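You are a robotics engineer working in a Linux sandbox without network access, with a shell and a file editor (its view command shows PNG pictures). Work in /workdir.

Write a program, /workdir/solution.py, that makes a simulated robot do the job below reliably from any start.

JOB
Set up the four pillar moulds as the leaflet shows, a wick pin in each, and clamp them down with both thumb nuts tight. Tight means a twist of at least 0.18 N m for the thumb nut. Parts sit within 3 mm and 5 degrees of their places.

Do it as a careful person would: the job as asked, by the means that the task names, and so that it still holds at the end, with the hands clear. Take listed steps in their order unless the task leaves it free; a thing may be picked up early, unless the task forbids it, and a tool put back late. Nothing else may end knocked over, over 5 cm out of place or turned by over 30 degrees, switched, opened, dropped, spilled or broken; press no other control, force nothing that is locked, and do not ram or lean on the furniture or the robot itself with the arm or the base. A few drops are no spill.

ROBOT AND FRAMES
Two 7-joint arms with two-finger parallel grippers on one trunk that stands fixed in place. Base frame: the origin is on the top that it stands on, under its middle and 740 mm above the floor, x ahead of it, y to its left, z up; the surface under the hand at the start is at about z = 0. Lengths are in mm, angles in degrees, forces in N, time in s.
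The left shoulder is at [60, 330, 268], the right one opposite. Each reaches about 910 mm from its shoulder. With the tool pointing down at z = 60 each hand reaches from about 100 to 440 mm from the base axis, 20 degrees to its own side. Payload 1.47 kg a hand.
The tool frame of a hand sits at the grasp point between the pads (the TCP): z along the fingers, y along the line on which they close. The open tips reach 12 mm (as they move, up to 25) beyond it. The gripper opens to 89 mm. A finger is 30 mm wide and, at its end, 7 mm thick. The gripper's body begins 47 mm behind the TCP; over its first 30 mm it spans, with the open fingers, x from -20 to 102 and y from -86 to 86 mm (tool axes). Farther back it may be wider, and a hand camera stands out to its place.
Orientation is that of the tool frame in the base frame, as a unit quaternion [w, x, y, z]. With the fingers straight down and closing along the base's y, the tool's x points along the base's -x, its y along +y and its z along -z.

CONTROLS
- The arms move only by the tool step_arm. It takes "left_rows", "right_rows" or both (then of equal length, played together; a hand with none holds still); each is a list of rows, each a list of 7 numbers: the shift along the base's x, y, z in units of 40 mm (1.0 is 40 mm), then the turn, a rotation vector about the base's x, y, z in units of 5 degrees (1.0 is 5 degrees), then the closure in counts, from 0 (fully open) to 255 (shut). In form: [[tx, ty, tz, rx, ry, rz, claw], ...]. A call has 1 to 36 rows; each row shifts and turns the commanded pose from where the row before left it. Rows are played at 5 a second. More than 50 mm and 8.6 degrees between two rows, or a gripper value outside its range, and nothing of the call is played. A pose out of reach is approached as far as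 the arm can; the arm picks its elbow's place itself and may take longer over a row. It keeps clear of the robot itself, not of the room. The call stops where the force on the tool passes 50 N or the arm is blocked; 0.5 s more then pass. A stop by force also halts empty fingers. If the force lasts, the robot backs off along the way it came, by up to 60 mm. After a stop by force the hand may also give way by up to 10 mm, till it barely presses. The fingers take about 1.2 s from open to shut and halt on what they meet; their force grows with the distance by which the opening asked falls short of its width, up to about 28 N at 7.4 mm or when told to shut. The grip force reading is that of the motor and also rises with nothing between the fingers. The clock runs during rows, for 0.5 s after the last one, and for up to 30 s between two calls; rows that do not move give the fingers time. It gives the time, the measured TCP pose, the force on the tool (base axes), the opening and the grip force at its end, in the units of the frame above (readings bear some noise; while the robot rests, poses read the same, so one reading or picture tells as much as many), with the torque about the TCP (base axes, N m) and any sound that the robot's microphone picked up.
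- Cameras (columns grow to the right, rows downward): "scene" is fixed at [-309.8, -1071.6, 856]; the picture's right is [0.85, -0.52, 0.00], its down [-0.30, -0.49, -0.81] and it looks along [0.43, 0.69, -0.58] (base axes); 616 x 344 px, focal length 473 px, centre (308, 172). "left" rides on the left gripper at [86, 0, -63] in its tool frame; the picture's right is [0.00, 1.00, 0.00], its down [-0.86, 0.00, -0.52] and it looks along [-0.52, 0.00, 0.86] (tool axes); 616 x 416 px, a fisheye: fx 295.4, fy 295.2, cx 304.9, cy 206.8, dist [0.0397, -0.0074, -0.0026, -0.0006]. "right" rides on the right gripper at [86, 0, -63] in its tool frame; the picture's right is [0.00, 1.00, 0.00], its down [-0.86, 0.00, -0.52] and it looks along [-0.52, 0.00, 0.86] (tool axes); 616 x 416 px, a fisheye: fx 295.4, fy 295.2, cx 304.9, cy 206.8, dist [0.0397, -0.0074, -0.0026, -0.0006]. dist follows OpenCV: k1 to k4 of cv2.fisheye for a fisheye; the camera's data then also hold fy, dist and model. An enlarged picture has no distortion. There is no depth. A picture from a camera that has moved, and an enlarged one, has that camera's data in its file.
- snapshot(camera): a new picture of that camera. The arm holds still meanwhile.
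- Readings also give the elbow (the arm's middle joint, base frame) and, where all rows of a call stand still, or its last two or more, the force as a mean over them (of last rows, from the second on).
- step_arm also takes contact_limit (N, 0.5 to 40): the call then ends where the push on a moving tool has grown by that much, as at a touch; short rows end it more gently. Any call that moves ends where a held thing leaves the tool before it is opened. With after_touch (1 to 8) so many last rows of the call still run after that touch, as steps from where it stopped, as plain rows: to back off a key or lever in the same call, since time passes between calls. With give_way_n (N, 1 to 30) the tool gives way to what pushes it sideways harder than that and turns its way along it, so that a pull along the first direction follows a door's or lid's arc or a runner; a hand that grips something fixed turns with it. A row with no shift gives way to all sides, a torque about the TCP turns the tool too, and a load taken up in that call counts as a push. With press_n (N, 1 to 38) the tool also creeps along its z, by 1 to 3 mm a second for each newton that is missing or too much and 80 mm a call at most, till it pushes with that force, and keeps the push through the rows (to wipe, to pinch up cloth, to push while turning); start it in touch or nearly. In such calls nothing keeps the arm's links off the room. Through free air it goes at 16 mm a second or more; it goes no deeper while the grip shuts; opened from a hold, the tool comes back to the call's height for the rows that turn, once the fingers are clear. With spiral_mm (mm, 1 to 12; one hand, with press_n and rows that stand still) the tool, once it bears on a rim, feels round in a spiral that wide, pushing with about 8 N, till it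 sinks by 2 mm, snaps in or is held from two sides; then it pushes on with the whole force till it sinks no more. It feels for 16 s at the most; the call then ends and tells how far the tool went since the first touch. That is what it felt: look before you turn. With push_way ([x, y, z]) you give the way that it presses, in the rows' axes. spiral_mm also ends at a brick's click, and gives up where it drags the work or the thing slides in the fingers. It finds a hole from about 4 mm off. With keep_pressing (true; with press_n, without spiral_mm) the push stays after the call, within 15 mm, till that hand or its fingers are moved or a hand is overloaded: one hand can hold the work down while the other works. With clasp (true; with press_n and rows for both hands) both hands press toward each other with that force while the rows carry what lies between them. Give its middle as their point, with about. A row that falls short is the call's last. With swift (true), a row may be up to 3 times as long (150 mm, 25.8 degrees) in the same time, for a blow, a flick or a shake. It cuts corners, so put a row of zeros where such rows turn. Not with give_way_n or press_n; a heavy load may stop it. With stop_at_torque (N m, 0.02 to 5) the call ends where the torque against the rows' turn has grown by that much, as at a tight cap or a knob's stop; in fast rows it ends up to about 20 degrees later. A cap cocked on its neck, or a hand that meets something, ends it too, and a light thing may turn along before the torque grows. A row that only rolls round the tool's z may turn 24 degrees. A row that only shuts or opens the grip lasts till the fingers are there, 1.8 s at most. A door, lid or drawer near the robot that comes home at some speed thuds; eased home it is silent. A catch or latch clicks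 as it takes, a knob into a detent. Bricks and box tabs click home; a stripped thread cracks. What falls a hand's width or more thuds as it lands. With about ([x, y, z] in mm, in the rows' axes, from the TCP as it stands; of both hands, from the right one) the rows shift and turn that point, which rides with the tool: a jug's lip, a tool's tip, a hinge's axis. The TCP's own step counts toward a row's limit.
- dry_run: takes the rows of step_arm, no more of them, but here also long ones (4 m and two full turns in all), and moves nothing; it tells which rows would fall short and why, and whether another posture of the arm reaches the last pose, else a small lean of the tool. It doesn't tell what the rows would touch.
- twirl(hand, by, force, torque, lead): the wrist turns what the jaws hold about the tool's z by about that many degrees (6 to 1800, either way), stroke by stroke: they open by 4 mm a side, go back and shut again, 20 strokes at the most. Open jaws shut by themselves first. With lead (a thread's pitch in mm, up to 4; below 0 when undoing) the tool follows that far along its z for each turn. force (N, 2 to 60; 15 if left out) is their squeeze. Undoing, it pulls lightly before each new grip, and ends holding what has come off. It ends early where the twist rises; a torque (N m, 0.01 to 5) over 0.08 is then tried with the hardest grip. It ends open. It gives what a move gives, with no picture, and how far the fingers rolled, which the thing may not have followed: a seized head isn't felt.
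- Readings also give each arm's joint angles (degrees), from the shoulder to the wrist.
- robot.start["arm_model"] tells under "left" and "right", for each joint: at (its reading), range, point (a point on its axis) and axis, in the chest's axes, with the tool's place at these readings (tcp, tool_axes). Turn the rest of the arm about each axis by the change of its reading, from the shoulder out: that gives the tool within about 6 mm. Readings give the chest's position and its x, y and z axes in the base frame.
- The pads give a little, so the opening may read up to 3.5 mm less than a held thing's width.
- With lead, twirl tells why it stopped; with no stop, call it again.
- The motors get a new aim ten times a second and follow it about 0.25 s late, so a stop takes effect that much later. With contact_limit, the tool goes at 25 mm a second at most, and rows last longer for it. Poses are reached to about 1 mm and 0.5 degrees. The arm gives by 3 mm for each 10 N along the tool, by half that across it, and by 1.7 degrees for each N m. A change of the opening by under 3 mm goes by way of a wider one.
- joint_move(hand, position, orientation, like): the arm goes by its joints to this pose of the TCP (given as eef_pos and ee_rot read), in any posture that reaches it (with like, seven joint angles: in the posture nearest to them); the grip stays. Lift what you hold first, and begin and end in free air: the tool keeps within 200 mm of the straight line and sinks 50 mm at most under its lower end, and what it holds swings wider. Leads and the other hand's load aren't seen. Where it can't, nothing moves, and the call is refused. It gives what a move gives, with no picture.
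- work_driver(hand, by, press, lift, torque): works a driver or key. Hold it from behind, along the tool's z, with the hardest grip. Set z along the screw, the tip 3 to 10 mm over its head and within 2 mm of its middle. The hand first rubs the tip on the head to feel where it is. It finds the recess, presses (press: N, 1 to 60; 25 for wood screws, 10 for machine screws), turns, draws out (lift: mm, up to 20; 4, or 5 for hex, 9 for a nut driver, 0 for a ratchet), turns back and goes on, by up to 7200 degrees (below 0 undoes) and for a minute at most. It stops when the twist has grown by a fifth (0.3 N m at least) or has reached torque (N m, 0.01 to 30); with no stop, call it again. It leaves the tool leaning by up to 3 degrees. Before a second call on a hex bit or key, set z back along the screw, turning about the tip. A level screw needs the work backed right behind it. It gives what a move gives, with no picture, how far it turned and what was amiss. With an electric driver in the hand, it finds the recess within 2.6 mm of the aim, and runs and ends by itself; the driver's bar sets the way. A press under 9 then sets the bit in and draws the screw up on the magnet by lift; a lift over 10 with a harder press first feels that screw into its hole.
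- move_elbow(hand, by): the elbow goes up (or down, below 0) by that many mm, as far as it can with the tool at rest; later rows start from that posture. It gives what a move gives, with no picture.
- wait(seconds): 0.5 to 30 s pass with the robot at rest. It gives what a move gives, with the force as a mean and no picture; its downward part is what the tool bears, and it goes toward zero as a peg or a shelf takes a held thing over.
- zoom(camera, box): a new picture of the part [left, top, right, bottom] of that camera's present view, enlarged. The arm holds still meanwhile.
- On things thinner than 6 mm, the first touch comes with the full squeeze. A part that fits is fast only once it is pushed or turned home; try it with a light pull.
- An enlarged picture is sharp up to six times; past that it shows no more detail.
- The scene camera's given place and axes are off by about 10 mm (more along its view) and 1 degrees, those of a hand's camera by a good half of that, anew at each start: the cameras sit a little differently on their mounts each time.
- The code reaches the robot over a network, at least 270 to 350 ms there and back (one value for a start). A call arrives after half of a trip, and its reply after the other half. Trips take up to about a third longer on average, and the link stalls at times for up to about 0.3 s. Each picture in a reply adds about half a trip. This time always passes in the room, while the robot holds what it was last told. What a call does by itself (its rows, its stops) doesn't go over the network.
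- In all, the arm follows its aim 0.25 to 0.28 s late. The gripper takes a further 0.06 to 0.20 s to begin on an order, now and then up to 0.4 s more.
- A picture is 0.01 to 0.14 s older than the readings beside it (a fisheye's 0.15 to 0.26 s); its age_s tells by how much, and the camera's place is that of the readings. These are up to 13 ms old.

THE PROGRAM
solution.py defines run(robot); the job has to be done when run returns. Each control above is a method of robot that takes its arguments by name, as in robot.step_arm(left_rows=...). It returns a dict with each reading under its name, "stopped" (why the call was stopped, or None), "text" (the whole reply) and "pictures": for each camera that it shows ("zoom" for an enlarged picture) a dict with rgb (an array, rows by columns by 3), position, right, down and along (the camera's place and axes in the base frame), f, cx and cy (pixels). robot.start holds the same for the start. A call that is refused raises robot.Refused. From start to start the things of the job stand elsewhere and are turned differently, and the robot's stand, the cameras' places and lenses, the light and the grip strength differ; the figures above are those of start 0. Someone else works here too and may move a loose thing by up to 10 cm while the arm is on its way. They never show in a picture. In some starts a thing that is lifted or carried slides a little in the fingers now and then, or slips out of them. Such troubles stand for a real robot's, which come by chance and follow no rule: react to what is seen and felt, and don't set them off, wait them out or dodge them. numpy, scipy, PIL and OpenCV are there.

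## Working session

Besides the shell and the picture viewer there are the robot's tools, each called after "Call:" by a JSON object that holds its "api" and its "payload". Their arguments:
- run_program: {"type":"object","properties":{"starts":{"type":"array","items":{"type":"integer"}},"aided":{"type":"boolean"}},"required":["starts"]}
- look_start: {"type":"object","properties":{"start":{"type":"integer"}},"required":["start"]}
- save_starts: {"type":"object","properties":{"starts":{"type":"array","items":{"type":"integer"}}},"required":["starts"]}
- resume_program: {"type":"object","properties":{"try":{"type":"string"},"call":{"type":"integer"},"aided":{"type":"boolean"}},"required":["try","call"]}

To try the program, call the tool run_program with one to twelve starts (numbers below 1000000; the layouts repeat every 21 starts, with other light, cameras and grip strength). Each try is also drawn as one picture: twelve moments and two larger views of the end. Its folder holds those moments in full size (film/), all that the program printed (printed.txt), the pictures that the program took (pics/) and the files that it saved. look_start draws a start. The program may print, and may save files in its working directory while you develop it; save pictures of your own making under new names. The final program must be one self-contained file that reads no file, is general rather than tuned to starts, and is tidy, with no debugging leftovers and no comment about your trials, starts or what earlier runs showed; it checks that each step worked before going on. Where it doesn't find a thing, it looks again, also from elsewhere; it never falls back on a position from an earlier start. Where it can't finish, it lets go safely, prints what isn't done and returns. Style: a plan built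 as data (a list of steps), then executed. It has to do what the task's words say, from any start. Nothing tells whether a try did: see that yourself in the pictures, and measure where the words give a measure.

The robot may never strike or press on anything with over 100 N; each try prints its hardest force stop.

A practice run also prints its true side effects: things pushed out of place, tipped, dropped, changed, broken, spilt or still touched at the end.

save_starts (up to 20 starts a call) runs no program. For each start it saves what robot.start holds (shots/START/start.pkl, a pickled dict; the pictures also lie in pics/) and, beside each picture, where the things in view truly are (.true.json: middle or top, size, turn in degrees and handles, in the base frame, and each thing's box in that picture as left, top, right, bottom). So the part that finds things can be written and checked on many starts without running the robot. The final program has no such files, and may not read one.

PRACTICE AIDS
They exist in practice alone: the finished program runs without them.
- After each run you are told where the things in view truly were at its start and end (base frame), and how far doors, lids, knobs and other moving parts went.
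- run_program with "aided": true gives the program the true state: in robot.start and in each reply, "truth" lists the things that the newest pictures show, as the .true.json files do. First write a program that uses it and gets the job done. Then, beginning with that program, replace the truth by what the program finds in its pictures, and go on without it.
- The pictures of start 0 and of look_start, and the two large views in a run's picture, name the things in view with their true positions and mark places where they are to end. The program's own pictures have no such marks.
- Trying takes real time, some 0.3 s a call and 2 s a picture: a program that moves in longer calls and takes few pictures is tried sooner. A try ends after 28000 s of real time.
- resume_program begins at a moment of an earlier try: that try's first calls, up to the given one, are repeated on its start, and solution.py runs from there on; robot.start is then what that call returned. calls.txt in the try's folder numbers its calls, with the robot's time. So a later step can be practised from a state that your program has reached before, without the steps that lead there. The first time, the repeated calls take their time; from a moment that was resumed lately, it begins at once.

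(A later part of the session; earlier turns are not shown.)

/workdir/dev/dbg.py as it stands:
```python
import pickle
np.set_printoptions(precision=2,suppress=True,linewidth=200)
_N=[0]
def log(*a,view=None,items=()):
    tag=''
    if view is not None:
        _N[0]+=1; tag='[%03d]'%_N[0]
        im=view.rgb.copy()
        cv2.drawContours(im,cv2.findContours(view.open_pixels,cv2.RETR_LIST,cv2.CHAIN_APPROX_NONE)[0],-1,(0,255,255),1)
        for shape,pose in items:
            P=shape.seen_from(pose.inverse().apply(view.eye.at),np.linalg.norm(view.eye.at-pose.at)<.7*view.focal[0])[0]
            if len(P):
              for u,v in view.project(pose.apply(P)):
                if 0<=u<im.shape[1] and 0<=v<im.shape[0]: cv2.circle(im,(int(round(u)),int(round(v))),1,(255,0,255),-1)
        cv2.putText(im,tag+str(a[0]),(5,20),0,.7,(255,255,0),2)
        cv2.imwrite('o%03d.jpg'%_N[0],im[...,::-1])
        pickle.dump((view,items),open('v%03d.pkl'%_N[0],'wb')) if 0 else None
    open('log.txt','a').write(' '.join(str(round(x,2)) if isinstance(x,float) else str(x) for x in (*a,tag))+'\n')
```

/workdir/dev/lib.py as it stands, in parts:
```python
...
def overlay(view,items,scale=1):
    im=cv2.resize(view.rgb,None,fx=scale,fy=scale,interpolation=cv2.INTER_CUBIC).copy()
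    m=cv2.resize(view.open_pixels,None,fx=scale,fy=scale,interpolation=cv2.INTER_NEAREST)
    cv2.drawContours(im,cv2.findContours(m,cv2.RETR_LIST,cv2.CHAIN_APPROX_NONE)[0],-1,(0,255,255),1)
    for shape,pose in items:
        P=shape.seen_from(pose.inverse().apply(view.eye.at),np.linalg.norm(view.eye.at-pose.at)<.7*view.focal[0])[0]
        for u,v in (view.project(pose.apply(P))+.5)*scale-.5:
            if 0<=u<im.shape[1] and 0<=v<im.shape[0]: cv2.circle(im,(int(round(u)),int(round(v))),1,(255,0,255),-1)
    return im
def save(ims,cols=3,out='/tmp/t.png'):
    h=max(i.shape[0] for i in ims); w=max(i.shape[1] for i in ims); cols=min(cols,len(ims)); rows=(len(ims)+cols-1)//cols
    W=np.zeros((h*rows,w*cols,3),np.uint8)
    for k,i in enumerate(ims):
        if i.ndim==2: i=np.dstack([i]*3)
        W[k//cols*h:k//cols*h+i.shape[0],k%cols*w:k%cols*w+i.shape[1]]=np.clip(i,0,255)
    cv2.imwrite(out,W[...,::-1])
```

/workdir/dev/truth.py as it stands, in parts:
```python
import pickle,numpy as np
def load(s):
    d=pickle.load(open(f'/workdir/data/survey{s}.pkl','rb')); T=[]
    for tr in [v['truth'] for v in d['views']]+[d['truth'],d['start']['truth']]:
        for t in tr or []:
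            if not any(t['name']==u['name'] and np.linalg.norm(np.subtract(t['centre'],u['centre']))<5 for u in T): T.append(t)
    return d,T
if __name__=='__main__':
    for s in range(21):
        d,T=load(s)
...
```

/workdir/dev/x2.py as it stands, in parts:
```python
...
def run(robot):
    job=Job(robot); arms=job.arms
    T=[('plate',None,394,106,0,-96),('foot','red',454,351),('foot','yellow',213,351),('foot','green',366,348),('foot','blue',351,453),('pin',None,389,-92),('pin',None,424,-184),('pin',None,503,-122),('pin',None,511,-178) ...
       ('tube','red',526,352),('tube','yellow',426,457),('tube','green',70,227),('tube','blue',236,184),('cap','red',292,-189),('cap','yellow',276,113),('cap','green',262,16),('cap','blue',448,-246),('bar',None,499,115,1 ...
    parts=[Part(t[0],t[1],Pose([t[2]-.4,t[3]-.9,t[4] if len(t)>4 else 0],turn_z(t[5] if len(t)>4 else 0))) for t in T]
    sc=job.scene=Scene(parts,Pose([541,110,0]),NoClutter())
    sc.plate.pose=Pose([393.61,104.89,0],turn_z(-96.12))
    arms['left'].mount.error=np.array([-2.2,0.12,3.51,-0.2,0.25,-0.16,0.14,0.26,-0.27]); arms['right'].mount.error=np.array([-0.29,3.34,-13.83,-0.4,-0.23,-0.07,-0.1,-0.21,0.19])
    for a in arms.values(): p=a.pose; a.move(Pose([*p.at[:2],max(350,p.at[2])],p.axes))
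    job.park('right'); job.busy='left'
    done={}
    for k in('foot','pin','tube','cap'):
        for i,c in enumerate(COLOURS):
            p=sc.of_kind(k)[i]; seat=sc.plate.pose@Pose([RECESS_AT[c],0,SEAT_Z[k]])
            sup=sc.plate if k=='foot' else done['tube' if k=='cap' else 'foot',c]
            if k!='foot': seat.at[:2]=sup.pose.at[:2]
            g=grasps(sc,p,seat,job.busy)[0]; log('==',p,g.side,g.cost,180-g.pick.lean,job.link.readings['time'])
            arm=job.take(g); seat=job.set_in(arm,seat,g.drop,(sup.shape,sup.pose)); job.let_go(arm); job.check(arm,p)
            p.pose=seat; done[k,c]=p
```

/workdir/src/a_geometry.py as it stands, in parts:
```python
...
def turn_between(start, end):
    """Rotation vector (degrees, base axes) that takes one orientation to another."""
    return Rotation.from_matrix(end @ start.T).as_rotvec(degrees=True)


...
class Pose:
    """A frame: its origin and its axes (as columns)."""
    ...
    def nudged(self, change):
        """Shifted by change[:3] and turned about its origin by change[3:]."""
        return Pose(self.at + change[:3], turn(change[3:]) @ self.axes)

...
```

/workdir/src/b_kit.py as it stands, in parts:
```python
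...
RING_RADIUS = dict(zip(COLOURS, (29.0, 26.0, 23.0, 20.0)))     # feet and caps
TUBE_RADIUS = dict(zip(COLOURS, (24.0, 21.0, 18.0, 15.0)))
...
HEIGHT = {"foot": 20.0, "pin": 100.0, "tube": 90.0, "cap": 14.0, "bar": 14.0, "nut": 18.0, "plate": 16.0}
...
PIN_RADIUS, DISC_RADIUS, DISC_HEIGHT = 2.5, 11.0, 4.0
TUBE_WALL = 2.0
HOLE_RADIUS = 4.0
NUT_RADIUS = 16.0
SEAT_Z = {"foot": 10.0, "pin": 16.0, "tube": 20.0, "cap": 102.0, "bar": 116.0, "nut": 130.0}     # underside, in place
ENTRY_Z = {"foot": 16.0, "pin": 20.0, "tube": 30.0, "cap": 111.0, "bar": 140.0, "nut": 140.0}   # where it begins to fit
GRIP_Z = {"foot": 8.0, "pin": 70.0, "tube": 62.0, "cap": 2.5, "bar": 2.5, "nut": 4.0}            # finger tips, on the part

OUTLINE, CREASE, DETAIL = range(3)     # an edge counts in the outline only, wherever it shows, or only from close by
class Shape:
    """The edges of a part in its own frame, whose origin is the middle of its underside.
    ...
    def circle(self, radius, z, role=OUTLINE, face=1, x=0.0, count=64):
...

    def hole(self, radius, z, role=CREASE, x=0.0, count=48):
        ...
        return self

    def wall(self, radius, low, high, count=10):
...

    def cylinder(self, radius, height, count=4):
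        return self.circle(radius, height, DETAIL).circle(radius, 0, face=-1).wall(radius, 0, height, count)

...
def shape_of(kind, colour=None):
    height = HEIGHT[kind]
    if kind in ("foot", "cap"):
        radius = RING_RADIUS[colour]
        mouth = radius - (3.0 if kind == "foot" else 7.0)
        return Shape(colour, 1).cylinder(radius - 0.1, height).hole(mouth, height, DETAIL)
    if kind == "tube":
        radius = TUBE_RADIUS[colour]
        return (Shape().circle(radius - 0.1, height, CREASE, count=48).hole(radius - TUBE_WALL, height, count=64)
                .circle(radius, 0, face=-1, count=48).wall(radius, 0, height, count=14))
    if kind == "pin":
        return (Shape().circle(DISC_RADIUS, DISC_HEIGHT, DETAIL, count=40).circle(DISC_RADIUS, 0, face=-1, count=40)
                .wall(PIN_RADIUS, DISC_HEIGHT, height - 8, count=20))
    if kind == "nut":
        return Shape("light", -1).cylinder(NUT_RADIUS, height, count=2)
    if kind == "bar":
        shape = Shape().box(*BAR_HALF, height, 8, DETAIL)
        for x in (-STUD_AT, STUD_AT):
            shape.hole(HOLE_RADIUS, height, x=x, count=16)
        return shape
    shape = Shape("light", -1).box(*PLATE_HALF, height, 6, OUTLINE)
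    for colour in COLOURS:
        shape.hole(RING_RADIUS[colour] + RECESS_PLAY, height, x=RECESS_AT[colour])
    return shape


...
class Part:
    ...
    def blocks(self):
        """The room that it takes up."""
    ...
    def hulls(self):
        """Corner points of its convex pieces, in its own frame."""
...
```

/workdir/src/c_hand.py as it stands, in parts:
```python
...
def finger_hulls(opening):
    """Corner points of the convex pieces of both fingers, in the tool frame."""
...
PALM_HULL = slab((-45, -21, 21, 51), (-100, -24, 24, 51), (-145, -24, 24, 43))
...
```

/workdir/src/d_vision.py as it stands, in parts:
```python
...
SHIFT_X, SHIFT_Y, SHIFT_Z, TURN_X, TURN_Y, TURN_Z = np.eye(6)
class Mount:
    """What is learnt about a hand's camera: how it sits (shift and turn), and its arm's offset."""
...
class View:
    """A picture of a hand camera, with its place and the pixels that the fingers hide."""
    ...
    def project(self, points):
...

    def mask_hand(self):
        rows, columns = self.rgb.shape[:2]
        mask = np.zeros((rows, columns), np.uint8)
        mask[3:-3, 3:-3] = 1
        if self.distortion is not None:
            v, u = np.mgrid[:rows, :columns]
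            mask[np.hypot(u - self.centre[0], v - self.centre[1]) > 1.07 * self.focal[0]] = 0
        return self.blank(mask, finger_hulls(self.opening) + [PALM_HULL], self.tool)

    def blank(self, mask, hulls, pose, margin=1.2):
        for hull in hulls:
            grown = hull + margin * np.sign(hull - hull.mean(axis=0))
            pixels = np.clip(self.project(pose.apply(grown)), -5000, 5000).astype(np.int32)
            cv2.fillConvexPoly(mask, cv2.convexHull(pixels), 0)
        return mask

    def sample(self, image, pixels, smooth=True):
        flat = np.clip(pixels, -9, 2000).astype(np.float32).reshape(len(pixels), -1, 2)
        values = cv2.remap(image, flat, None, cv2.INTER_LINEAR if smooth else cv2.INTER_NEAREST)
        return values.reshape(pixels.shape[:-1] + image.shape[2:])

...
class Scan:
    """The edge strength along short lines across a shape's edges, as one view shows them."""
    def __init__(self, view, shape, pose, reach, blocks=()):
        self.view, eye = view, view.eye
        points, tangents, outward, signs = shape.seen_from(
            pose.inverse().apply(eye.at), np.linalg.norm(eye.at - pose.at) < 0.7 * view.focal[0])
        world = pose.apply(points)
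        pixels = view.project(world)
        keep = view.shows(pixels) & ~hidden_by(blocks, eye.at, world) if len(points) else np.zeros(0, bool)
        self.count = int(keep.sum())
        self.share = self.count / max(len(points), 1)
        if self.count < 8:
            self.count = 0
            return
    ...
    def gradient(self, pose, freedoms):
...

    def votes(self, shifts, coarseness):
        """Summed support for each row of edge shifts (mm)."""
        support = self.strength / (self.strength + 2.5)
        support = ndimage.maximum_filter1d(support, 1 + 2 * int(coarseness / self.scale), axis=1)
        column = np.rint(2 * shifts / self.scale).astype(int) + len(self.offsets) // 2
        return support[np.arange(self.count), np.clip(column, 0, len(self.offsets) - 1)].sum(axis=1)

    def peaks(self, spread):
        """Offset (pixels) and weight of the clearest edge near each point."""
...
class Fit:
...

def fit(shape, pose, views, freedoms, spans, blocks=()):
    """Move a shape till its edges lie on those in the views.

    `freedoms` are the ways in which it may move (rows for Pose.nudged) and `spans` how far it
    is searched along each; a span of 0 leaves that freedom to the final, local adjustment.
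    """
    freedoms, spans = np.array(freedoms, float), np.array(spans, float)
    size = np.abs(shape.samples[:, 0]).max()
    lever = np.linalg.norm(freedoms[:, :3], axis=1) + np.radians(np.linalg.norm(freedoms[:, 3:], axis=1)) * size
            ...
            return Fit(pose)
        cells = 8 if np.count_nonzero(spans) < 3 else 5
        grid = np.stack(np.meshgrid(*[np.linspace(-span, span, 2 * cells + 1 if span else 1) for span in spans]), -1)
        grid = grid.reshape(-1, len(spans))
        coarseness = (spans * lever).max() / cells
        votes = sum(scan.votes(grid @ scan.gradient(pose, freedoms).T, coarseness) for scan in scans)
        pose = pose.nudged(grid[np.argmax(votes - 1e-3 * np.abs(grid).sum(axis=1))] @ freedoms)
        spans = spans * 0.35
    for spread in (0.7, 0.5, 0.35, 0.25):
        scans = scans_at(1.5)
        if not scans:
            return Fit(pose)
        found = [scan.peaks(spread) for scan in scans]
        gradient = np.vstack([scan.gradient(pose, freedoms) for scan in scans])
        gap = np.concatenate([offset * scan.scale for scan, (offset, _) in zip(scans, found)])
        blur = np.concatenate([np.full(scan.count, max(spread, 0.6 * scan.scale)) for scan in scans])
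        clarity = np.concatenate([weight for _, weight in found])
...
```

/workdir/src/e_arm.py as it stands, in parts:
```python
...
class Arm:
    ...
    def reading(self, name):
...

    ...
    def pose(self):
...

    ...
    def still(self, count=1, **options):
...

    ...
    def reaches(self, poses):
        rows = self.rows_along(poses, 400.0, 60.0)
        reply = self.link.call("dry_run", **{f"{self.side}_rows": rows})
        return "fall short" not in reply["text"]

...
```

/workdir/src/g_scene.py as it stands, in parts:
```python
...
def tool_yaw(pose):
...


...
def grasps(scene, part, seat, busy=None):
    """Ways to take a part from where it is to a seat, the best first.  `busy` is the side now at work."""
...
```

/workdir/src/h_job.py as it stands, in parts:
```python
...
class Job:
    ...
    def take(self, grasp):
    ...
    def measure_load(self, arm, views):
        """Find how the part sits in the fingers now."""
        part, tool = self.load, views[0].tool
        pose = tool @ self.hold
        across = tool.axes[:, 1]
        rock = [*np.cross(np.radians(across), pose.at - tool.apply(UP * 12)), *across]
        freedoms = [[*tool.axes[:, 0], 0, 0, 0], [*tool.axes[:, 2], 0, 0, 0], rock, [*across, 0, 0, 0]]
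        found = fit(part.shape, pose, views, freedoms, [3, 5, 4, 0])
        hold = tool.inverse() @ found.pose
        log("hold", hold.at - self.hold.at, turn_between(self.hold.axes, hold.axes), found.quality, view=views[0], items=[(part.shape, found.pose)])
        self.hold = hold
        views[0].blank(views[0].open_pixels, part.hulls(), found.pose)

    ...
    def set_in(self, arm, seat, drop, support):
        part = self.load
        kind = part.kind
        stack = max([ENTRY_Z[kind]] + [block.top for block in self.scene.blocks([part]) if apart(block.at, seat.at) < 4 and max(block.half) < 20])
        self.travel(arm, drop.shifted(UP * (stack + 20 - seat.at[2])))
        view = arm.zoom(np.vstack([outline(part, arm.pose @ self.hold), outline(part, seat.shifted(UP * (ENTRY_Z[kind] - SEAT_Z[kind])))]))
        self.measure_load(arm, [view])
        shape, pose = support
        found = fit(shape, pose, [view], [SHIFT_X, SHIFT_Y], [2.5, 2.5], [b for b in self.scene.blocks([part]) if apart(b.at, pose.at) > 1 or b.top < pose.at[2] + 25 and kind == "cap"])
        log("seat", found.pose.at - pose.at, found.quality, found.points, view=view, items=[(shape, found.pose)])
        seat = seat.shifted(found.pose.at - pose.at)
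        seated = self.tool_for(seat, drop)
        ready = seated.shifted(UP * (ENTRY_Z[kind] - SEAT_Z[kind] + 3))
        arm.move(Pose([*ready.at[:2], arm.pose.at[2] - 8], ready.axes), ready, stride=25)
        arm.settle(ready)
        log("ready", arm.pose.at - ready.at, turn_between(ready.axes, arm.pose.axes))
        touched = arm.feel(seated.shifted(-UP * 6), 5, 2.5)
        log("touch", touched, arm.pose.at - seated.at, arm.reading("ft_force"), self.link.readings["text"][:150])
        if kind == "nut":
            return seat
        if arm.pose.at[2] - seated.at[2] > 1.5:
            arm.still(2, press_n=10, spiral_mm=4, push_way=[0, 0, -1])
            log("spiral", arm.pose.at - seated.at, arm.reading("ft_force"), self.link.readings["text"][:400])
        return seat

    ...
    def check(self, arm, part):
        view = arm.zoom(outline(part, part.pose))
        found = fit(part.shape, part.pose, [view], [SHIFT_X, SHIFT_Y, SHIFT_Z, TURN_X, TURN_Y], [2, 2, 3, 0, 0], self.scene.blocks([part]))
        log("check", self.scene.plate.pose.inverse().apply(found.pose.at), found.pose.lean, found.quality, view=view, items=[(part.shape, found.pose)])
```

Call:
{"api": "run_program", "payload": {"starts": [1]}}

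```text
start 1: the program crashed; ended at 55 s after 30 calls; force stops 0; side effects: none; picture: runs/013_start1/film.png
truly, at the start (base frame, mm): mould base plate middle [394.0, 106.0, 70.0], turned -96.0 degrees; red mould foot middle [454.0, 351.0, 10.0], turned 176.0 degrees; wick pin middle [389.0, -92.0, 50.0], turned -90.0 degrees; widest mould tube middle [526.0, 352.0, 45.0], turned -85.0 degrees; red centring cap middle [292.0, -189.0, 7.0], turned -53.0 degrees; yellow mould foot middle [213.0, 351.0, 10.0], turned -87.0 degrees; wick pin middle [424.0, -184.0, 50.0], turned -59.0 degrees; wide mould tube middle [426.0, 457.0, 45.0], turned -36.0 degrees; yellow centring cap middle [276.0, 113.0, 7.0], turned -71.0 degrees; green mould foot middle [366.0, 348.0, 10.0], turned -36.0 degrees; wick pin middle [503.0, -122.0, 50.0], turned -119.0 degrees; slim mould tube middle [70.0, 227.0, 45.0], turned 177.0 degrees; green centring cap middle [262.0, 16.0, 7.0], turned -146.0 degrees; blue mould foot middle [351.0, 453.0, 10.0], turned -27.0 degrees; wick pin middle [511.0, -178.0, 50.0], turned -61.0 degrees; slimmest mould tube middle [236.0, 184.0, 45.0], turned 78.0 degrees
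truly, at the end (base frame, mm): mould base plate middle [392.0, 105.0, 70.0], turned -96.0 degrees; red mould foot middle [402.0, 205.0, 20.0], turned -173.0 degrees; widest mould tube middle [526.0, 352.0, 45.0], turned -85.0 degrees; red centring cap middle [292.0, -189.0, 7.0], turned -53.0 degrees; wick pin middle [424.0, -184.0, 50.0], turned -59.0 degrees; wide mould tube middle [426.0, 457.0, 45.0], turned -36.0 degrees; yellow centring cap middle [276.0, 113.0, 7.0], turned -71.0 degrees; green mould foot middle [366.0, 348.0, 10.0], turned -36.0 degrees; wick pin middle [503.0, -122.0, 50.0], turned -119.0 degrees; green centring cap middle [262.0, 16.0, 7.0], turned -146.0 degrees; blue mould foot middle [351.0, 453.0, 10.0], turned -27.0 degrees; wick pin middle [511.0, -178.0, 50.0], turned -61.0 degrees; slimmest mould tube middle [236.0, 184.0, 45.0], turned 78.0 degrees; blue centring cap middle [448.0, -246.0, 7.0], turned -35.0 degrees; clamp bar middle [499.0, 115.0, 21.0], turned -90.0 degrees; thumb nut middle [622.0, 364.0, 9.0], turned 36.0 degrees
Traceback (most recent call last):
  File "solution.py", line 1052, in run
    arm=job.take(g); seat=job.set_in(arm,seat,g.drop,(sup.shape,sup.pose)); job.let_go(arm); job.check(arm,p)
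  File "solution.py", line 934, in take
    self.travel(arm, grasp.pick.shifted(UP * max(SAFE_Z - tips, part.height + 15 - GRIP_Z[part.kind])))
    ~~~~~~~~~~~^^^^^^^^^^^^^^^^^^^^^^^^^^^^^^^^^^^^^^^^^^^^^^^^^^^^^^^^^^^^^^^^^^^^^^^^^^^^^^^^^^^^^^^^
  File "solution.py", line 926, in travel
    raise Trouble(f"the {arm.side} arm found no route")
<run_path>.Trouble: the right arm found no route
```

```bash
cd /workdir; cat runs/013_start1/log.txt; cat runs/013_start1/calls.txt | tr '\n' ';'; cat > dev/ov.py <<'E'
import sys,cv2,numpy as np
# ov.py RUN cols n1 n2 ...
r=sys.argv[1]; cols=int(sys.argv[2]); ims=[cv2.imread(f'/workdir/runs/{r}/o{int(n):03d}.jpg') for n in sys.argv[3:]]
sc=1 if len(ims)<=4 else .75
ims=[cv2.resize(i,None,fx=sc,fy=sc,interpolation=cv2.INTER_AREA) for i in ims if i is not None]
h=max(i.shape[0] for i in ims); w=max(i.shape[1] for i in ims); rows=(len(ims)+cols-1)//cols
W=np.zeros((h*rows,w*cols,3),np.uint8)
for k,i in enumerate(ims): W[k//cols*h:k//cols*h+i.shape[0],k%cols*w:k%cols*w+i.shape[1]]=i
cv2.imwrite('/tmp/t.png',W)
E
python3 dev/ov.py 013_start1 2 1 2 3 4
```

```text
== red foot left 13.19 10.0 6.2 
see red foot [-0.11 -0.14  0.  ] 0.72 [001]
grip 58.2 27.1 [0.03 0.65 0.85] [-0.4 -0.5  0. ] 
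hold [-1.82 -0.13  1.25] [ 0.   -0.19 -0.  ] 0.78 [002]
seat [-0.27  0.27  0.  ] 1.0 25 [003]
ready [-0.53 -0.42  0.6 ] [ 0.25  0.1  -0.08] 
touch True [0.87 0.58 2.4 ] [ 0.4  0.9 -0.3] time: 33.2
left_eef_pos: [402.4, 203.1, 46.4]
left_ee_rot: [0.079, -0.341, 0.936, 0.032]
left_ft_force: [0.4, 0.9, -0.3]
left_torque: [0.0, 0.0, -0.01 
spiral [-1.53  1.48 -1.  ] [ 0.6 -0.7  2.5] time: 42.1
left_eef_pos: [400.0, 204.0, 43.0]
left_ee_rot: [0.08, -0.348, 0.934, 0.021]
left_ft_force: [0.6, -0.7, 2.5]
left_mean force: [0.4, 0.61, 7.0]
left_torque: [0.07, 0.01, -0.01]
left_grip_width: 58.2
left_finger_force: 27.1
left_joint angles: [25.6, 0.2, -4.1, 154.7, -22.5, 21.3, -97.0]
left_elbow: [109.2, 308.0, 561.8]
right_eef_pos: [201.1, -699.2, 380.4]
right_ee_rot: [-0.001, 0.82, -0 
check [-100.07   -2.55    8.7 ] 0.65 0.85 [004]
== yellow foot right 3.18 0.0 45.8 
1 0.9 s step_arm;2 2.2 s step_arm;3 6.2 s joint_move;4 8.4 s dry_run;5 12.2 s step_arm;6 12.5 s snapshot;7 14.2 s step_arm;8 15.2 s step_arm;9 16.2 s step_arm;10 17.2 s step_arm;11 19.2 s step_arm;12 21.4 s step_arm;13 22.6 s step_arm;14 23.0 s dry_run;15 26.4 s step_arm;16 26.8 s zoom;17 28.2 s step_arm;18 29.2 s step_arm;19 30.3 s step_arm;20 31.3 s step_arm;21 33.2 s step_arm;22 42.1 s step_arm;23 43.5 s step_arm;24 44.8 s step_arm;25 45.8 s step_arm;26 46.1 s zoom;27 47.7 s dry_run;28 50.8 s step_arm;29 54.1 s joint_move;30 54.5 s dry_run;
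```

View /tmp/t.png

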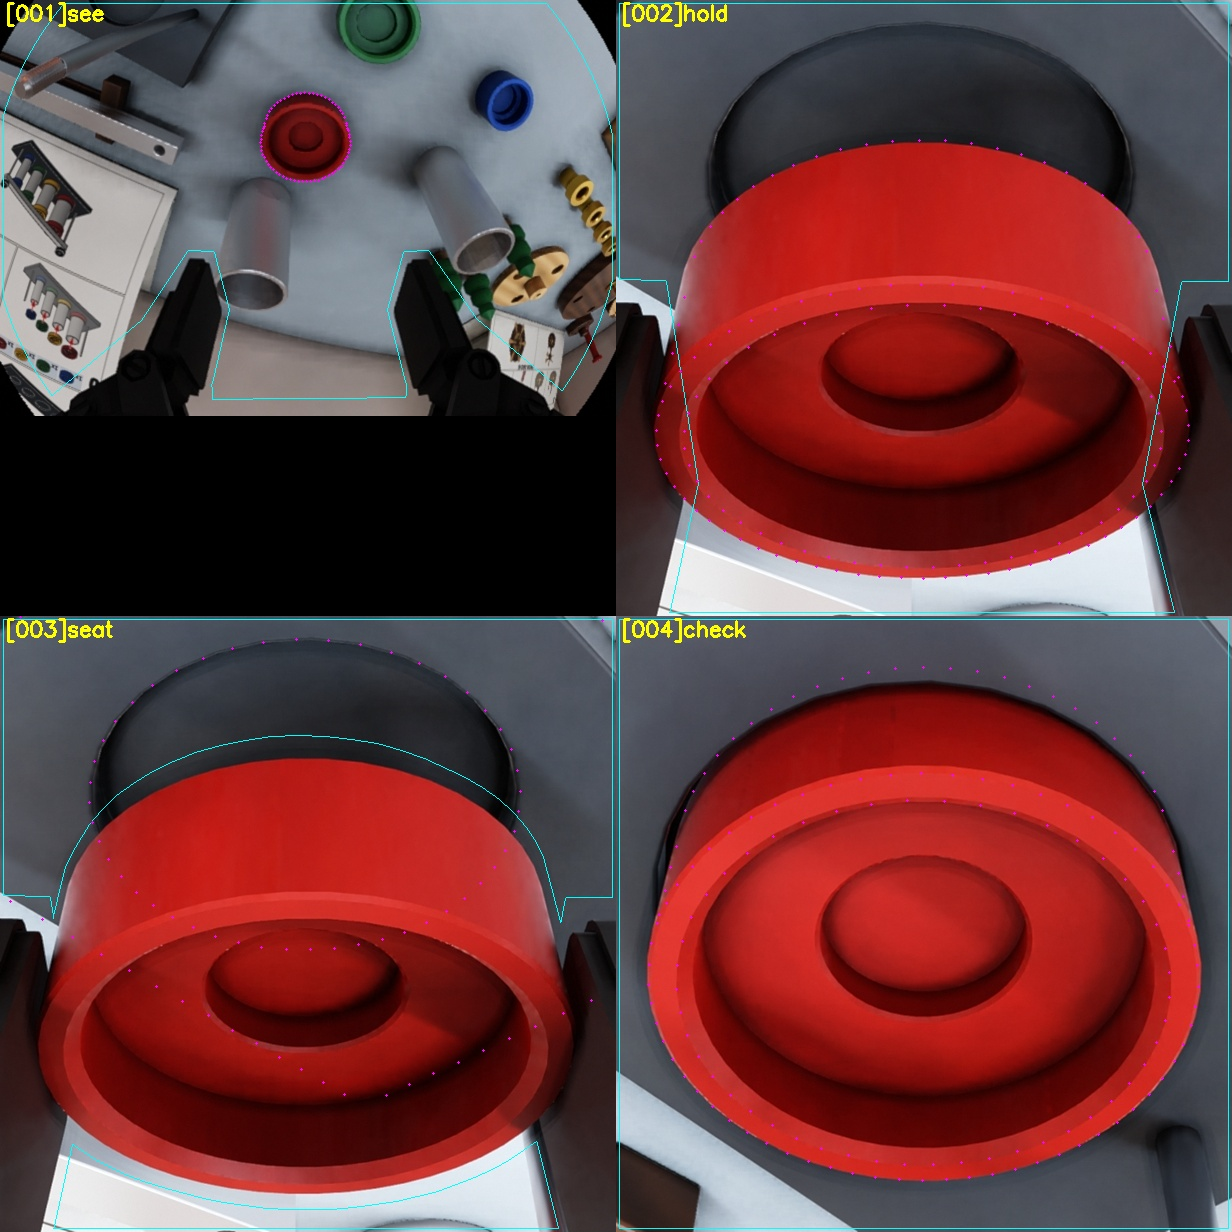

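```bash
cd /workdir; cat > /tmp/a.py <<'E'
import sys; sys.path.insert(0,'/workdir/dev')
from lib import *
from scipy.signal import find_peaks
L=pickle.load(open('runs/006_start1/looks.pkl','rb'))
m=Mount(); m.error=np.array([-2.2,0.12,3.51,-0.2,0.25,-0.16,0.14,0.26,-0.27])
def prof(i,k,c,zs):
    v=View(L[i][1],m); P=Pose([*L[i][0][:2],0]); sh=Shape().circle((RING_RADIUS if k!='tube' else TUBE_RADIUS)[c]-.1,HEIGHT[k],CREASE)
    f=fit(sh,P,[v],[SHIFT_X,SHIFT_Y],[3,3])
    for z in zs:
        r=np.arange(1,31,.05); a=np.linspace(0,2*np.pi,180)
        X=np.stack([np.outer(r,np.cos(a)),np.outer(r,np.sin(a)),np.full((len(r),len(a)),z)],-1)+f.pose.at
        I=v.sample(v.rgb.astype(np.float32),v.project(X)); g=np.median(np.linalg.norm(np.gradient(I,axis=0),axis=2),axis=1)
        pk=find_peaks(g,height=1.5,prominence=1)[0]; print(k,c,z,[(round(float(r[p]),2),int(g[p])) for p in pk])
prof(0,'foot','red',(20,10)); prof(2,'foot','blue',(20,10)); prof(5,'cap','yellow',(14,)); prof(4,'tube','red',(90,))
v=View(L[11][1],m); f=fit(shape_of('nut'),Pose([622,363,0]),[v],[SHIFT_X,SHIFT_Y],[3,3]); print(f.pose.at,f.quality)
v2=View(L[10][1],m); f2=fit(shape_of('pin'),Pose([389,-93,0]),[v2],[SHIFT_X,SHIFT_Y],[3,3]); print(f2.pose.at,f2.quality, f2.scans[0].peaks(.25)[0][-40:].mean()*f2.scans[0].scale)
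v.rgb=(255*(v.rgb/255.)**.45).astype(np.uint8)
v3=View(L[6][1],m); f3=fit(shape_of('cap','yellow'),Pose([276,113,0]),[v3],[SHIFT_X,SHIFT_Y],[3,3]); print(f3.quality)
save([overlay(v,[(shape_of('nut'),f.pose)],3)[1000:,:900],overlay(v2,[(shape_of('pin'),f2.pose)],4)[400:1300,700:1600],overlay(v3,[(shape_of('cap','yellow'),f3.pose)],2)[200:1000,200:1100]],3)
E
python3 /tmp/a.py
```

```text
foot red 20 [(10.85, 6), (11.6, 16), (23.45, 5), (24.2, 4), (25.85, 16), (28.45, 16), (28.85, 16)]
foot red 10 [(10.25, 2), (11.35, 7), (12.05, 17), (22.4, 1), (24.35, 5), (25.15, 4), (26.8, 14), (29.6, 14), (30.0, 14)]
foot blue 20 [(11.25, 4), (11.5, 11), (11.7, 10), (15.25, 6), (16.8, 17), (19.5, 15), (19.85, 10)]
foot blue 10 [(11.4, 5), (12.0, 14), (15.4, 6), (15.85, 7), (17.5, 16), (20.2, 15), (20.7, 9)]
cap yellow 14 [(3.15, 42), (7.5, 33), (18.55, 11), (18.95, 31), (25.45, 16), (25.95, 18), (28.1, 2)]
tube red 90 [(23.75, 2)]
[619.26 361.84   0.  ] 0.4243506824413143
[388.64 -93.53   0.  ] 0.9685613366630719 -0.0721881734530562
0.9591757790392126
```

View /tmp/t.png

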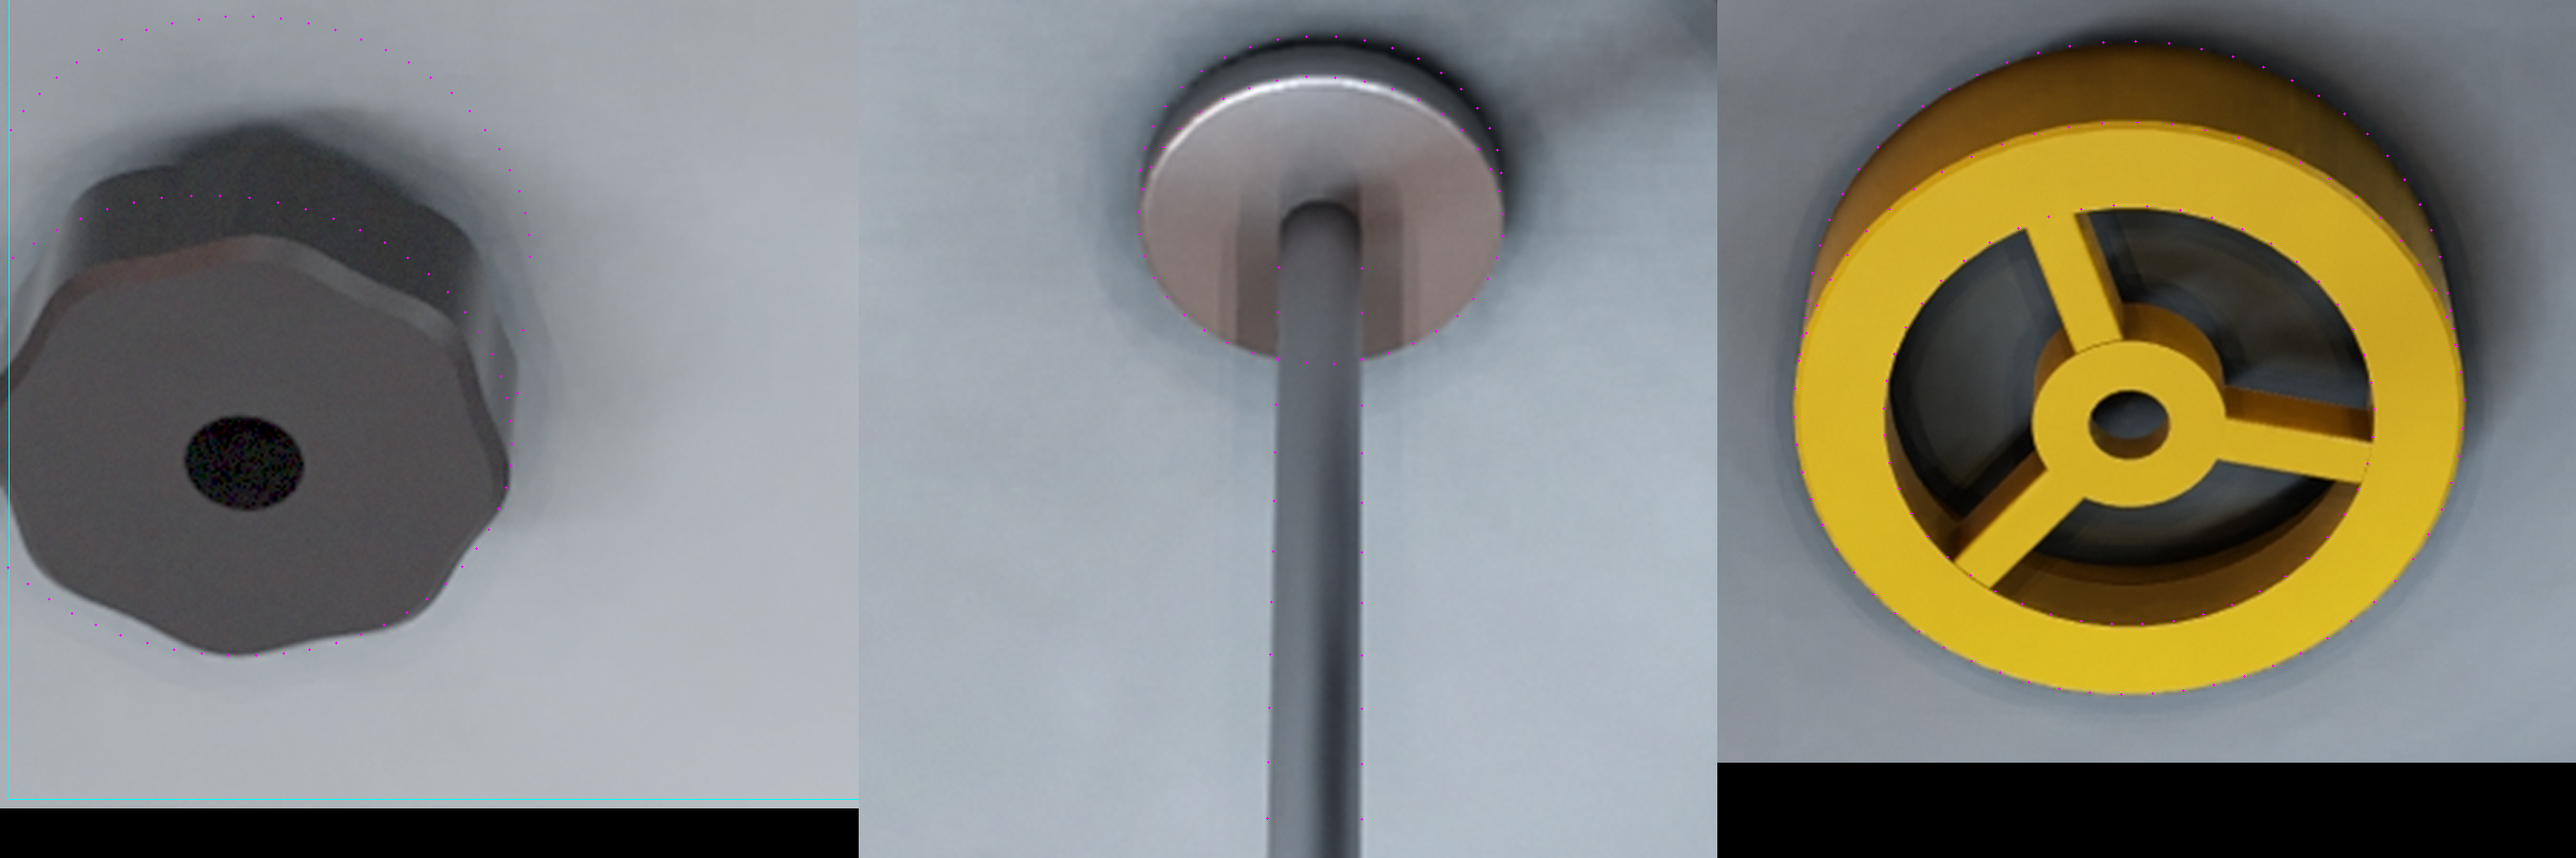

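```bash
cd /workdir; python3 - <<'E'
s=open('/workdir/src/b_kit.py').read()
a=s.index('    if kind in ("foot", "cap"):\n        radius'); b=s.index('    if kind == "tube":\n        radius = TUBE')
s=s[:a]+'''    if kind in ("foot", "cap"):
        radius = RING_RADIUS[colour]
        shape = Shape(colour, 1).cylinder(radius - 0.1, 0.3, height - 0.3)
        if kind == "foot":
            return shape.hole(radius - 3.15, height, DETAIL).hole(radius - 4.75, height - 1.8, DETAIL, count=24)
        return shape.hole(radius - 7.05, height, DETAIL).hole(7.5, height, DETAIL, count=20).hole(3.15, height, DETAIL, count=20)
'''+s[b:]
s=s.replace('''    def cylinder(self, radius, height, count=4):
        return self.circle(radius, height, DETAIL).circle(radius, 0, face=-1).wall(radius, 0, height, count)''','''    def cylinder(self, radius, low, high):
        return self.circle(radius, high, DETAIL).circle(radius, low, face=-1).wall(radius, low, high, 3)''')
s=s.replace('.cylinder(NUT_RADIUS, height, count=2)','.cylinder(NUT_RADIUS, BOSS_HEIGHT, height - 0.5).hole(3.3, height, DETAIL, count=48)')
s=s.replace("NUT_RADIUS = 16.0","NUT_RADIUS, BOSS_HEIGHT = 14.5, 6.0").replace("TUBE_WALL = 2.0","TUBE_WALL = 2.6").replace('"nut": 4.0}','"nut": 5.0}')
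open('/workdir/src/b_kit.py','w').write(s)
s=open('/workdir/src/d_vision.py').read()
s=s.replace("< 0.7 * view.focal[0]","< 0.45 * view.focal[0]")
a=s.index('def fit('); b=s.index('    for spread in (0.7')
s=s[:a]+'''def fit(shape, pose, views, freedoms, spans, blocks=(), guesses=1):
    """Move a shape till its edges lie on those in the views.

    `freedoms` are the ways in which it may move (rows for Pose.nudged) and `spans` how far it
    is searched along each; a span of 0 leaves that freedom to the final, local adjustment.
    With several `guesses`, that many rough matches and the given pose are followed up.
    """
    freedoms, spans = np.array(freedoms, float), np.array(spans, float)
    size = np.abs(shape.samples[:, 0]).max()
    lever = np.linalg.norm(freedoms[:, :3], axis=1) + np.radians(np.linalg.norm(freedoms[:, 3:], axis=1)) * size

    def scans_at(reach):
        return [scan for scan in (Scan(view, shape, pose, reach, blocks) for view in views) if scan.count]

    if (spans * lever).max() > 0.6:
        scans = scans_at(np.linalg.norm(spans * lever))
        if not scans:
            return Fit(pose)
        cells = 8 if np.count_nonzero(spans) < 4 else 4
        grid = np.stack(np.meshgrid(*[np.linspace(-span, span, 2 * cells + 1 if span else 1) for span in spans]), -1)
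        grid = grid.reshape(-1, len(spans))
        coarseness = (spans * lever).max() / cells
        votes = sum(scan.votes(grid @ scan.gradient(pose, freedoms).T, coarseness) for scan in scans)
        votes = votes - 1e-3 * np.abs(grid).sum(axis=1)
        fits = [fit(shape, pose, views, freedoms, spans * 0, blocks)] if guesses > 1 else []
        for _ in range(guesses):
            best = grid[np.argmax(votes)]
            votes[np.all(np.abs(grid - best) <= 0.3 * spans, axis=1)] = 0
            fits.append(fit(shape, pose.nudged(best @ freedoms), views, freedoms, spans * 0.25, blocks))
        return max(fits, key=lambda found: found.quality - 0.01 * np.linalg.norm(found.pose.at - pose.at))
'''+s[b:]
s=s.replace('''    def mask_hand(self):
        rows, columns''','''    def frame_mask(self):
        rows, columns''').replace('''        return self.blank(mask, finger_hulls(self.opening) + [PALM_HULL], self.tool)
''','''        return mask

    def mask_hand(self):
        return self.blank(self.frame_mask(), finger_hulls(self.opening) + [PALM_HULL], self.tool)
''')
s=s.replace("support = ndimage.maximum_filter1d(support, 1 + 2 * int(coarseness / self.scale), axis=1)","support = ndimage.maximum_filter1d(support, 1 + 2 * int(coarseness / self.scale), axis=1)")
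open('/workdir/src/d_vision.py','w').write(s)
s=open('/workdir/src/h_job.py').read()
s=s.replace("        found = fit(part.shape, pose, views, freedoms, [3, 5, 4, 0])\n","""        views[0].open_pixels = views[0].mask_hand() if part.kind in ("pin", "nut") else views[0].frame_mask()
        found = fit(part.shape, pose, views, freedoms, [3, 5, 4, 0], guesses=4)
""")
s=s.replace("        views[0].blank(views[0].open_pixels, part.hulls(), found.pose)","        views[0].open_pixels = views[0].blank(views[0].mask_hand(), part.hulls(), found.pose)")
s=s.replace("""        if arm.pose.at[2] - seated.at[2] > 1.5:
            arm.still(2, press_n=10, spiral_mm=4, push_way=[0, 0, -1])
""","""        if arm.pose.at[2] - seated.at[2] > 1:
            arm.still(4, press_n=8, push_way=[0, 0, -1])
            log("press", arm.pose.at - seated.at, arm.reading("ft_force"), self.link.readings["text"][-300:])
        if arm.pose.at[2] - seated.at[2] > 2.5:
            arm.still(2, press_n=10, spiral_mm=3, push_way=[0, 0, -1])
""").replace(""", self.link.readings["text"][:150])""",")").replace("""["text"][:400]""","""["text"][-400:]""")
s=s.replace("[2, 2, 3, 0, 0], self.scene.blocks([part]))","[2, 2, 3, 0, 0], self.scene.blocks([part]), 4)")
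open('/workdir/src/h_job.py','w').write(s)
s=open('/workdir/src/e_arm.py').read()
s=s.replace('''        return "fall short" not in reply["text"]''','''        if "fall short" in reply["text"]: log("dry", len(rows), reply["text"][:400])
        return "fall short" not in reply["text"]''')
open('/workdir/src/e_arm.py','w').write(s)
s=open('/workdir/dev/x2.py').read()
s=s.replace("""            g=grasps(sc,p,seat,job.busy)[0]; log('==',p,g.side,g.cost,180-g.pick.lean,job.link.readings['time'])
            arm=job.take(g); seat""","""            G=grasps(sc,p,seat,job.busy)
            for n in range(8):
                g=G[0]; log('==',p,g.side,g.cost,tool_yaw(g.pick),180-g.pick.lean,job.link.readings['time'])
                try: arm=job.take(g); break
                except Trouble as e: log(e); G=[h for h in G if h.side!=g.side or np.linalg.norm(turn_between(h.pick.axes,g.pick.axes))>35]
            seat""")
open('/workdir/dev/x2.py','w').write(s)
E
sed -i 's/<\.7\*view/<.45*view/' dev/dbg.py dev/lib.py
sed -i "s/        pickle.dump((view,items),open('v%03d.pkl'%_N\[0\],'wb')) if 0 else None/        pickle.dump(dict(rgb=view.rgb,position=view.given.at,right=view.given.axes[:,0],down=view.given.axes[:,1],along=view.given.axes[:,2],f=view.focal[0],fy=view.focal[1],cx=view.centre[0],cy=view.centre[1],dist=view.distortion,model='fisheye' if view.distortion is not None else None,error=view.mount.error,opening=view.opening,poses=[(p.at,p.axes) for _,p in items]),open('v%03d.pkl'%_N[0],'wb'))/" dev/dbg.py
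dev/build.sh dev/dbg.py dev/x2.py
```

```text
1073 solution.py
```

Call:
{"api": "run_program", "payload": {"starts": [1]}}

```text
start 1: the program crashed; ended at 67 s after 45 calls; force stops 0; side effects: none; picture: runs/014_start1/film.png
truly, at the start (base frame, mm): mould base plate middle [394.0, 106.0, 70.0], turned -96.0 degrees; red mould foot middle [454.0, 351.0, 10.0], turned 176.0 degrees; wick pin middle [389.0, -92.0, 50.0], turned -90.0 degrees; widest mould tube middle [526.0, 352.0, 45.0], turned -85.0 degrees; red centring cap middle [292.0, -189.0, 7.0], turned -53.0 degrees; yellow mould foot middle [213.0, 351.0, 10.0], turned -87.0 degrees; wick pin middle [424.0, -184.0, 50.0], turned -59.0 degrees; wide mould tube middle [426.0, 457.0, 45.0], turned -36.0 degrees; yellow centring cap middle [276.0, 113.0, 7.0], turned -71.0 degrees; green mould foot middle [366.0, 348.0, 10.0], turned -36.0 degrees; wick pin middle [503.0, -122.0, 50.0], turned -119.0 degrees; slim mould tube middle [70.0, 227.0, 45.0], turned 177.0 degrees; green centring cap middle [262.0, 16.0, 7.0], turned -146.0 degrees; blue mould foot middle [351.0, 453.0, 10.0], turned -27.0 degrees; wick pin middle [511.0, -178.0, 50.0], turned -61.0 degrees; slimmest mould tube middle [236.0, 184.0, 45.0], turned 78.0 degrees
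truly, at the end (base frame, mm): mould base plate middle [394.0, 106.0, 70.0], turned -96.0 degrees; red mould foot middle [404.0, 205.0, 21.0], turned -174.0 degrees; wick pin middle [389.0, -92.0, 50.0], turned -90.0 degrees; widest mould tube middle [526.0, 352.0, 45.0], turned -85.0 degrees; yellow mould foot middle [213.0, 351.0, 10.0], turned -87.0 degrees; wick pin middle [424.0, -184.0, 50.0], turned -59.0 degrees; wide mould tube middle [426.0, 457.0, 45.0], turned -36.0 degrees; yellow centring cap middle [276.0, 113.0, 7.0], turned -71.0 degrees; green mould foot middle [366.0, 348.0, 10.0], turned -36.0 degrees; wick pin middle [503.0, -122.0, 50.0], turned -119.0 degrees; slim mould tube middle [70.0, 227.0, 45.0], turned 177.0 degrees; green centring cap middle [262.0, 16.0, 7.0], turned -146.0 degrees; blue mould foot middle [351.0, 453.0, 10.0], turned -27.0 degrees; wick pin middle [511.0, -178.0, 50.0], turned -61.0 degrees; slimmest mould tube middle [236.0, 184.0, 45.0], turned 78.0 degrees; blue centring cap middle [448.0, -246.0, 7.0], turned -35.0 degrees
Traceback (most recent call last):
  File "solution.py", line 1072, in run
    seat=job.set_in(arm,seat,g.drop,(sup.shape,sup.pose)); job.let_go(arm); job.check(arm,p)
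  File "solution.py", line 990, in set_in
    kind = part.kind
           ^^^^^^^^^
AttributeError: 'NoneType' object has no attribute 'kind'
```

```bash
cd /workdir; cut -c1-420 runs/014_start1/log.txt; python3 dev/ov.py 014_start1 2 2 4
```

```text
== red foot left 13.19 30.0 10.0 6.2 
see red foot [-0.23 -0.25  0.  ] 1.0 [001]
grip 58.0 27.7 [-0.28  0.37 -0.13] [-0.5  0.5  0.5] 
hold [-0.42 -0.23  0.65] [ 0.   -0.82  0.  ] 0.78 [002]
seat [0.07 0.26 0.  ] 1.0 25 [003]
ready [-0.02  0.52 -0.29] [ 0.14  0.14 -0.09] 
touch True [-0.02  0.02 -0.09] [ 0.   0.7 -0.2] 
check [-99.54  -0.38  10.45] 0.78 0.84 [004]
== yellow foot right 3.18 -100.0 0.0 35.2 
dry 20 right hand would fall short: row 19, 20 (row 19: the arm would meet the other arm; short by 67.0 mm and 6.0 degrees; no clear posture reaches the last pose from here) 
the right arm found no route 
== yellow foot right 3.18 -250.0 0.0 43.5 
dry 19 right hand would fall short: row 18, 19 (row 18: the arm would meet the other arm; short by 50.0 mm and 0.0 degrees; no clear posture reaches the last pose from here) 
dry 20 right hand would fall short: row 19, 20 (row 19: the arm would meet the other arm; short by 69.0 mm and 0.0 degrees; no clear posture reaches the last pose from here) 
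the right arm found no route 
== yellow foot right 3.47 -40.0 0.0 43.5 
dry 19 right hand would fall short: row 18, 19 (row 18: the arm would meet the other arm; short by 18.0 mm and 2.0 degrees; no clear posture reaches the last pose from here; it does with the tool turned by [19.0, 23.0, 0.0] degrees about the base axes) 
dry 20 right hand would fall short: row 19, 20 (row 19: the arm would meet the other arm; short by 40.0 mm and 4.0 degrees; no clear posture reaches the last pose from here; it does with the tool turned by [19.0, 23.0, 0.0] degrees about the base axes) 
the right arm found no route 
== yellow foot right 3.75 -210.0 0.0 43.5 
dry 19 right hand would fall short: row 18, 19 (row 18: the arm would meet the other arm; short by 6.0 mm and 0.0 degrees; no clear posture reaches the last pose from here; it does with the tool turned by [15.0, 26.0, 0.0] degrees about the base axes) 
dry 20 right hand would fall short: row 19, 20 (row 19: the arm would meet the other arm; short by 26.0 mm and 1.0 degrees; no clear posture reaches the last pose from here; it does with the tool turned by [15.0, 26.0, 0.0] degrees about the base axes) 
the right arm found no route 
== yellow foot right 4.06 -150.0 0.0 43.5 
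dry 20 right hand would fall short: row 19, 20 (row 19: the arm would meet the other arm; short by 45.0 mm and 2.0 degrees; no clear posture reaches the last pose from here) 
the right arm found no route 
== yellow foot right 5.0 50.0 0.0 43.5 
dry 19 right hand would fall short: row 18, 19 (row 18: the arm would meet the other arm; short by 41.0 mm and 7.0 degrees; no clear posture reaches the last pose from here; it does with the tool turned by [19.0, 23.0, 0.0] degrees about the base axes) 
dry 20 right hand would fall short: row 19, 20 (row 19: the arm would meet the other arm; short by 53.0 mm and 9.0 degrees; no clear posture reaches the last pose from here; it does with the tool turned by [19.0, 23.0, 0.0] degrees about the base axes) 
the right arm found no route 
== yellow foot left 11.78 -30.0 0.0 43.5 
see yellow foot [-0.22 -0.7   0.  ] 0.91 [005]
the left arm did not get through (None) 
== yellow foot left 11.78 -210.0 0.0 57.8 
see yellow foot [0.97 0.81 0.  ] 0.91 [006]
the left arm did not get through (None) 
```

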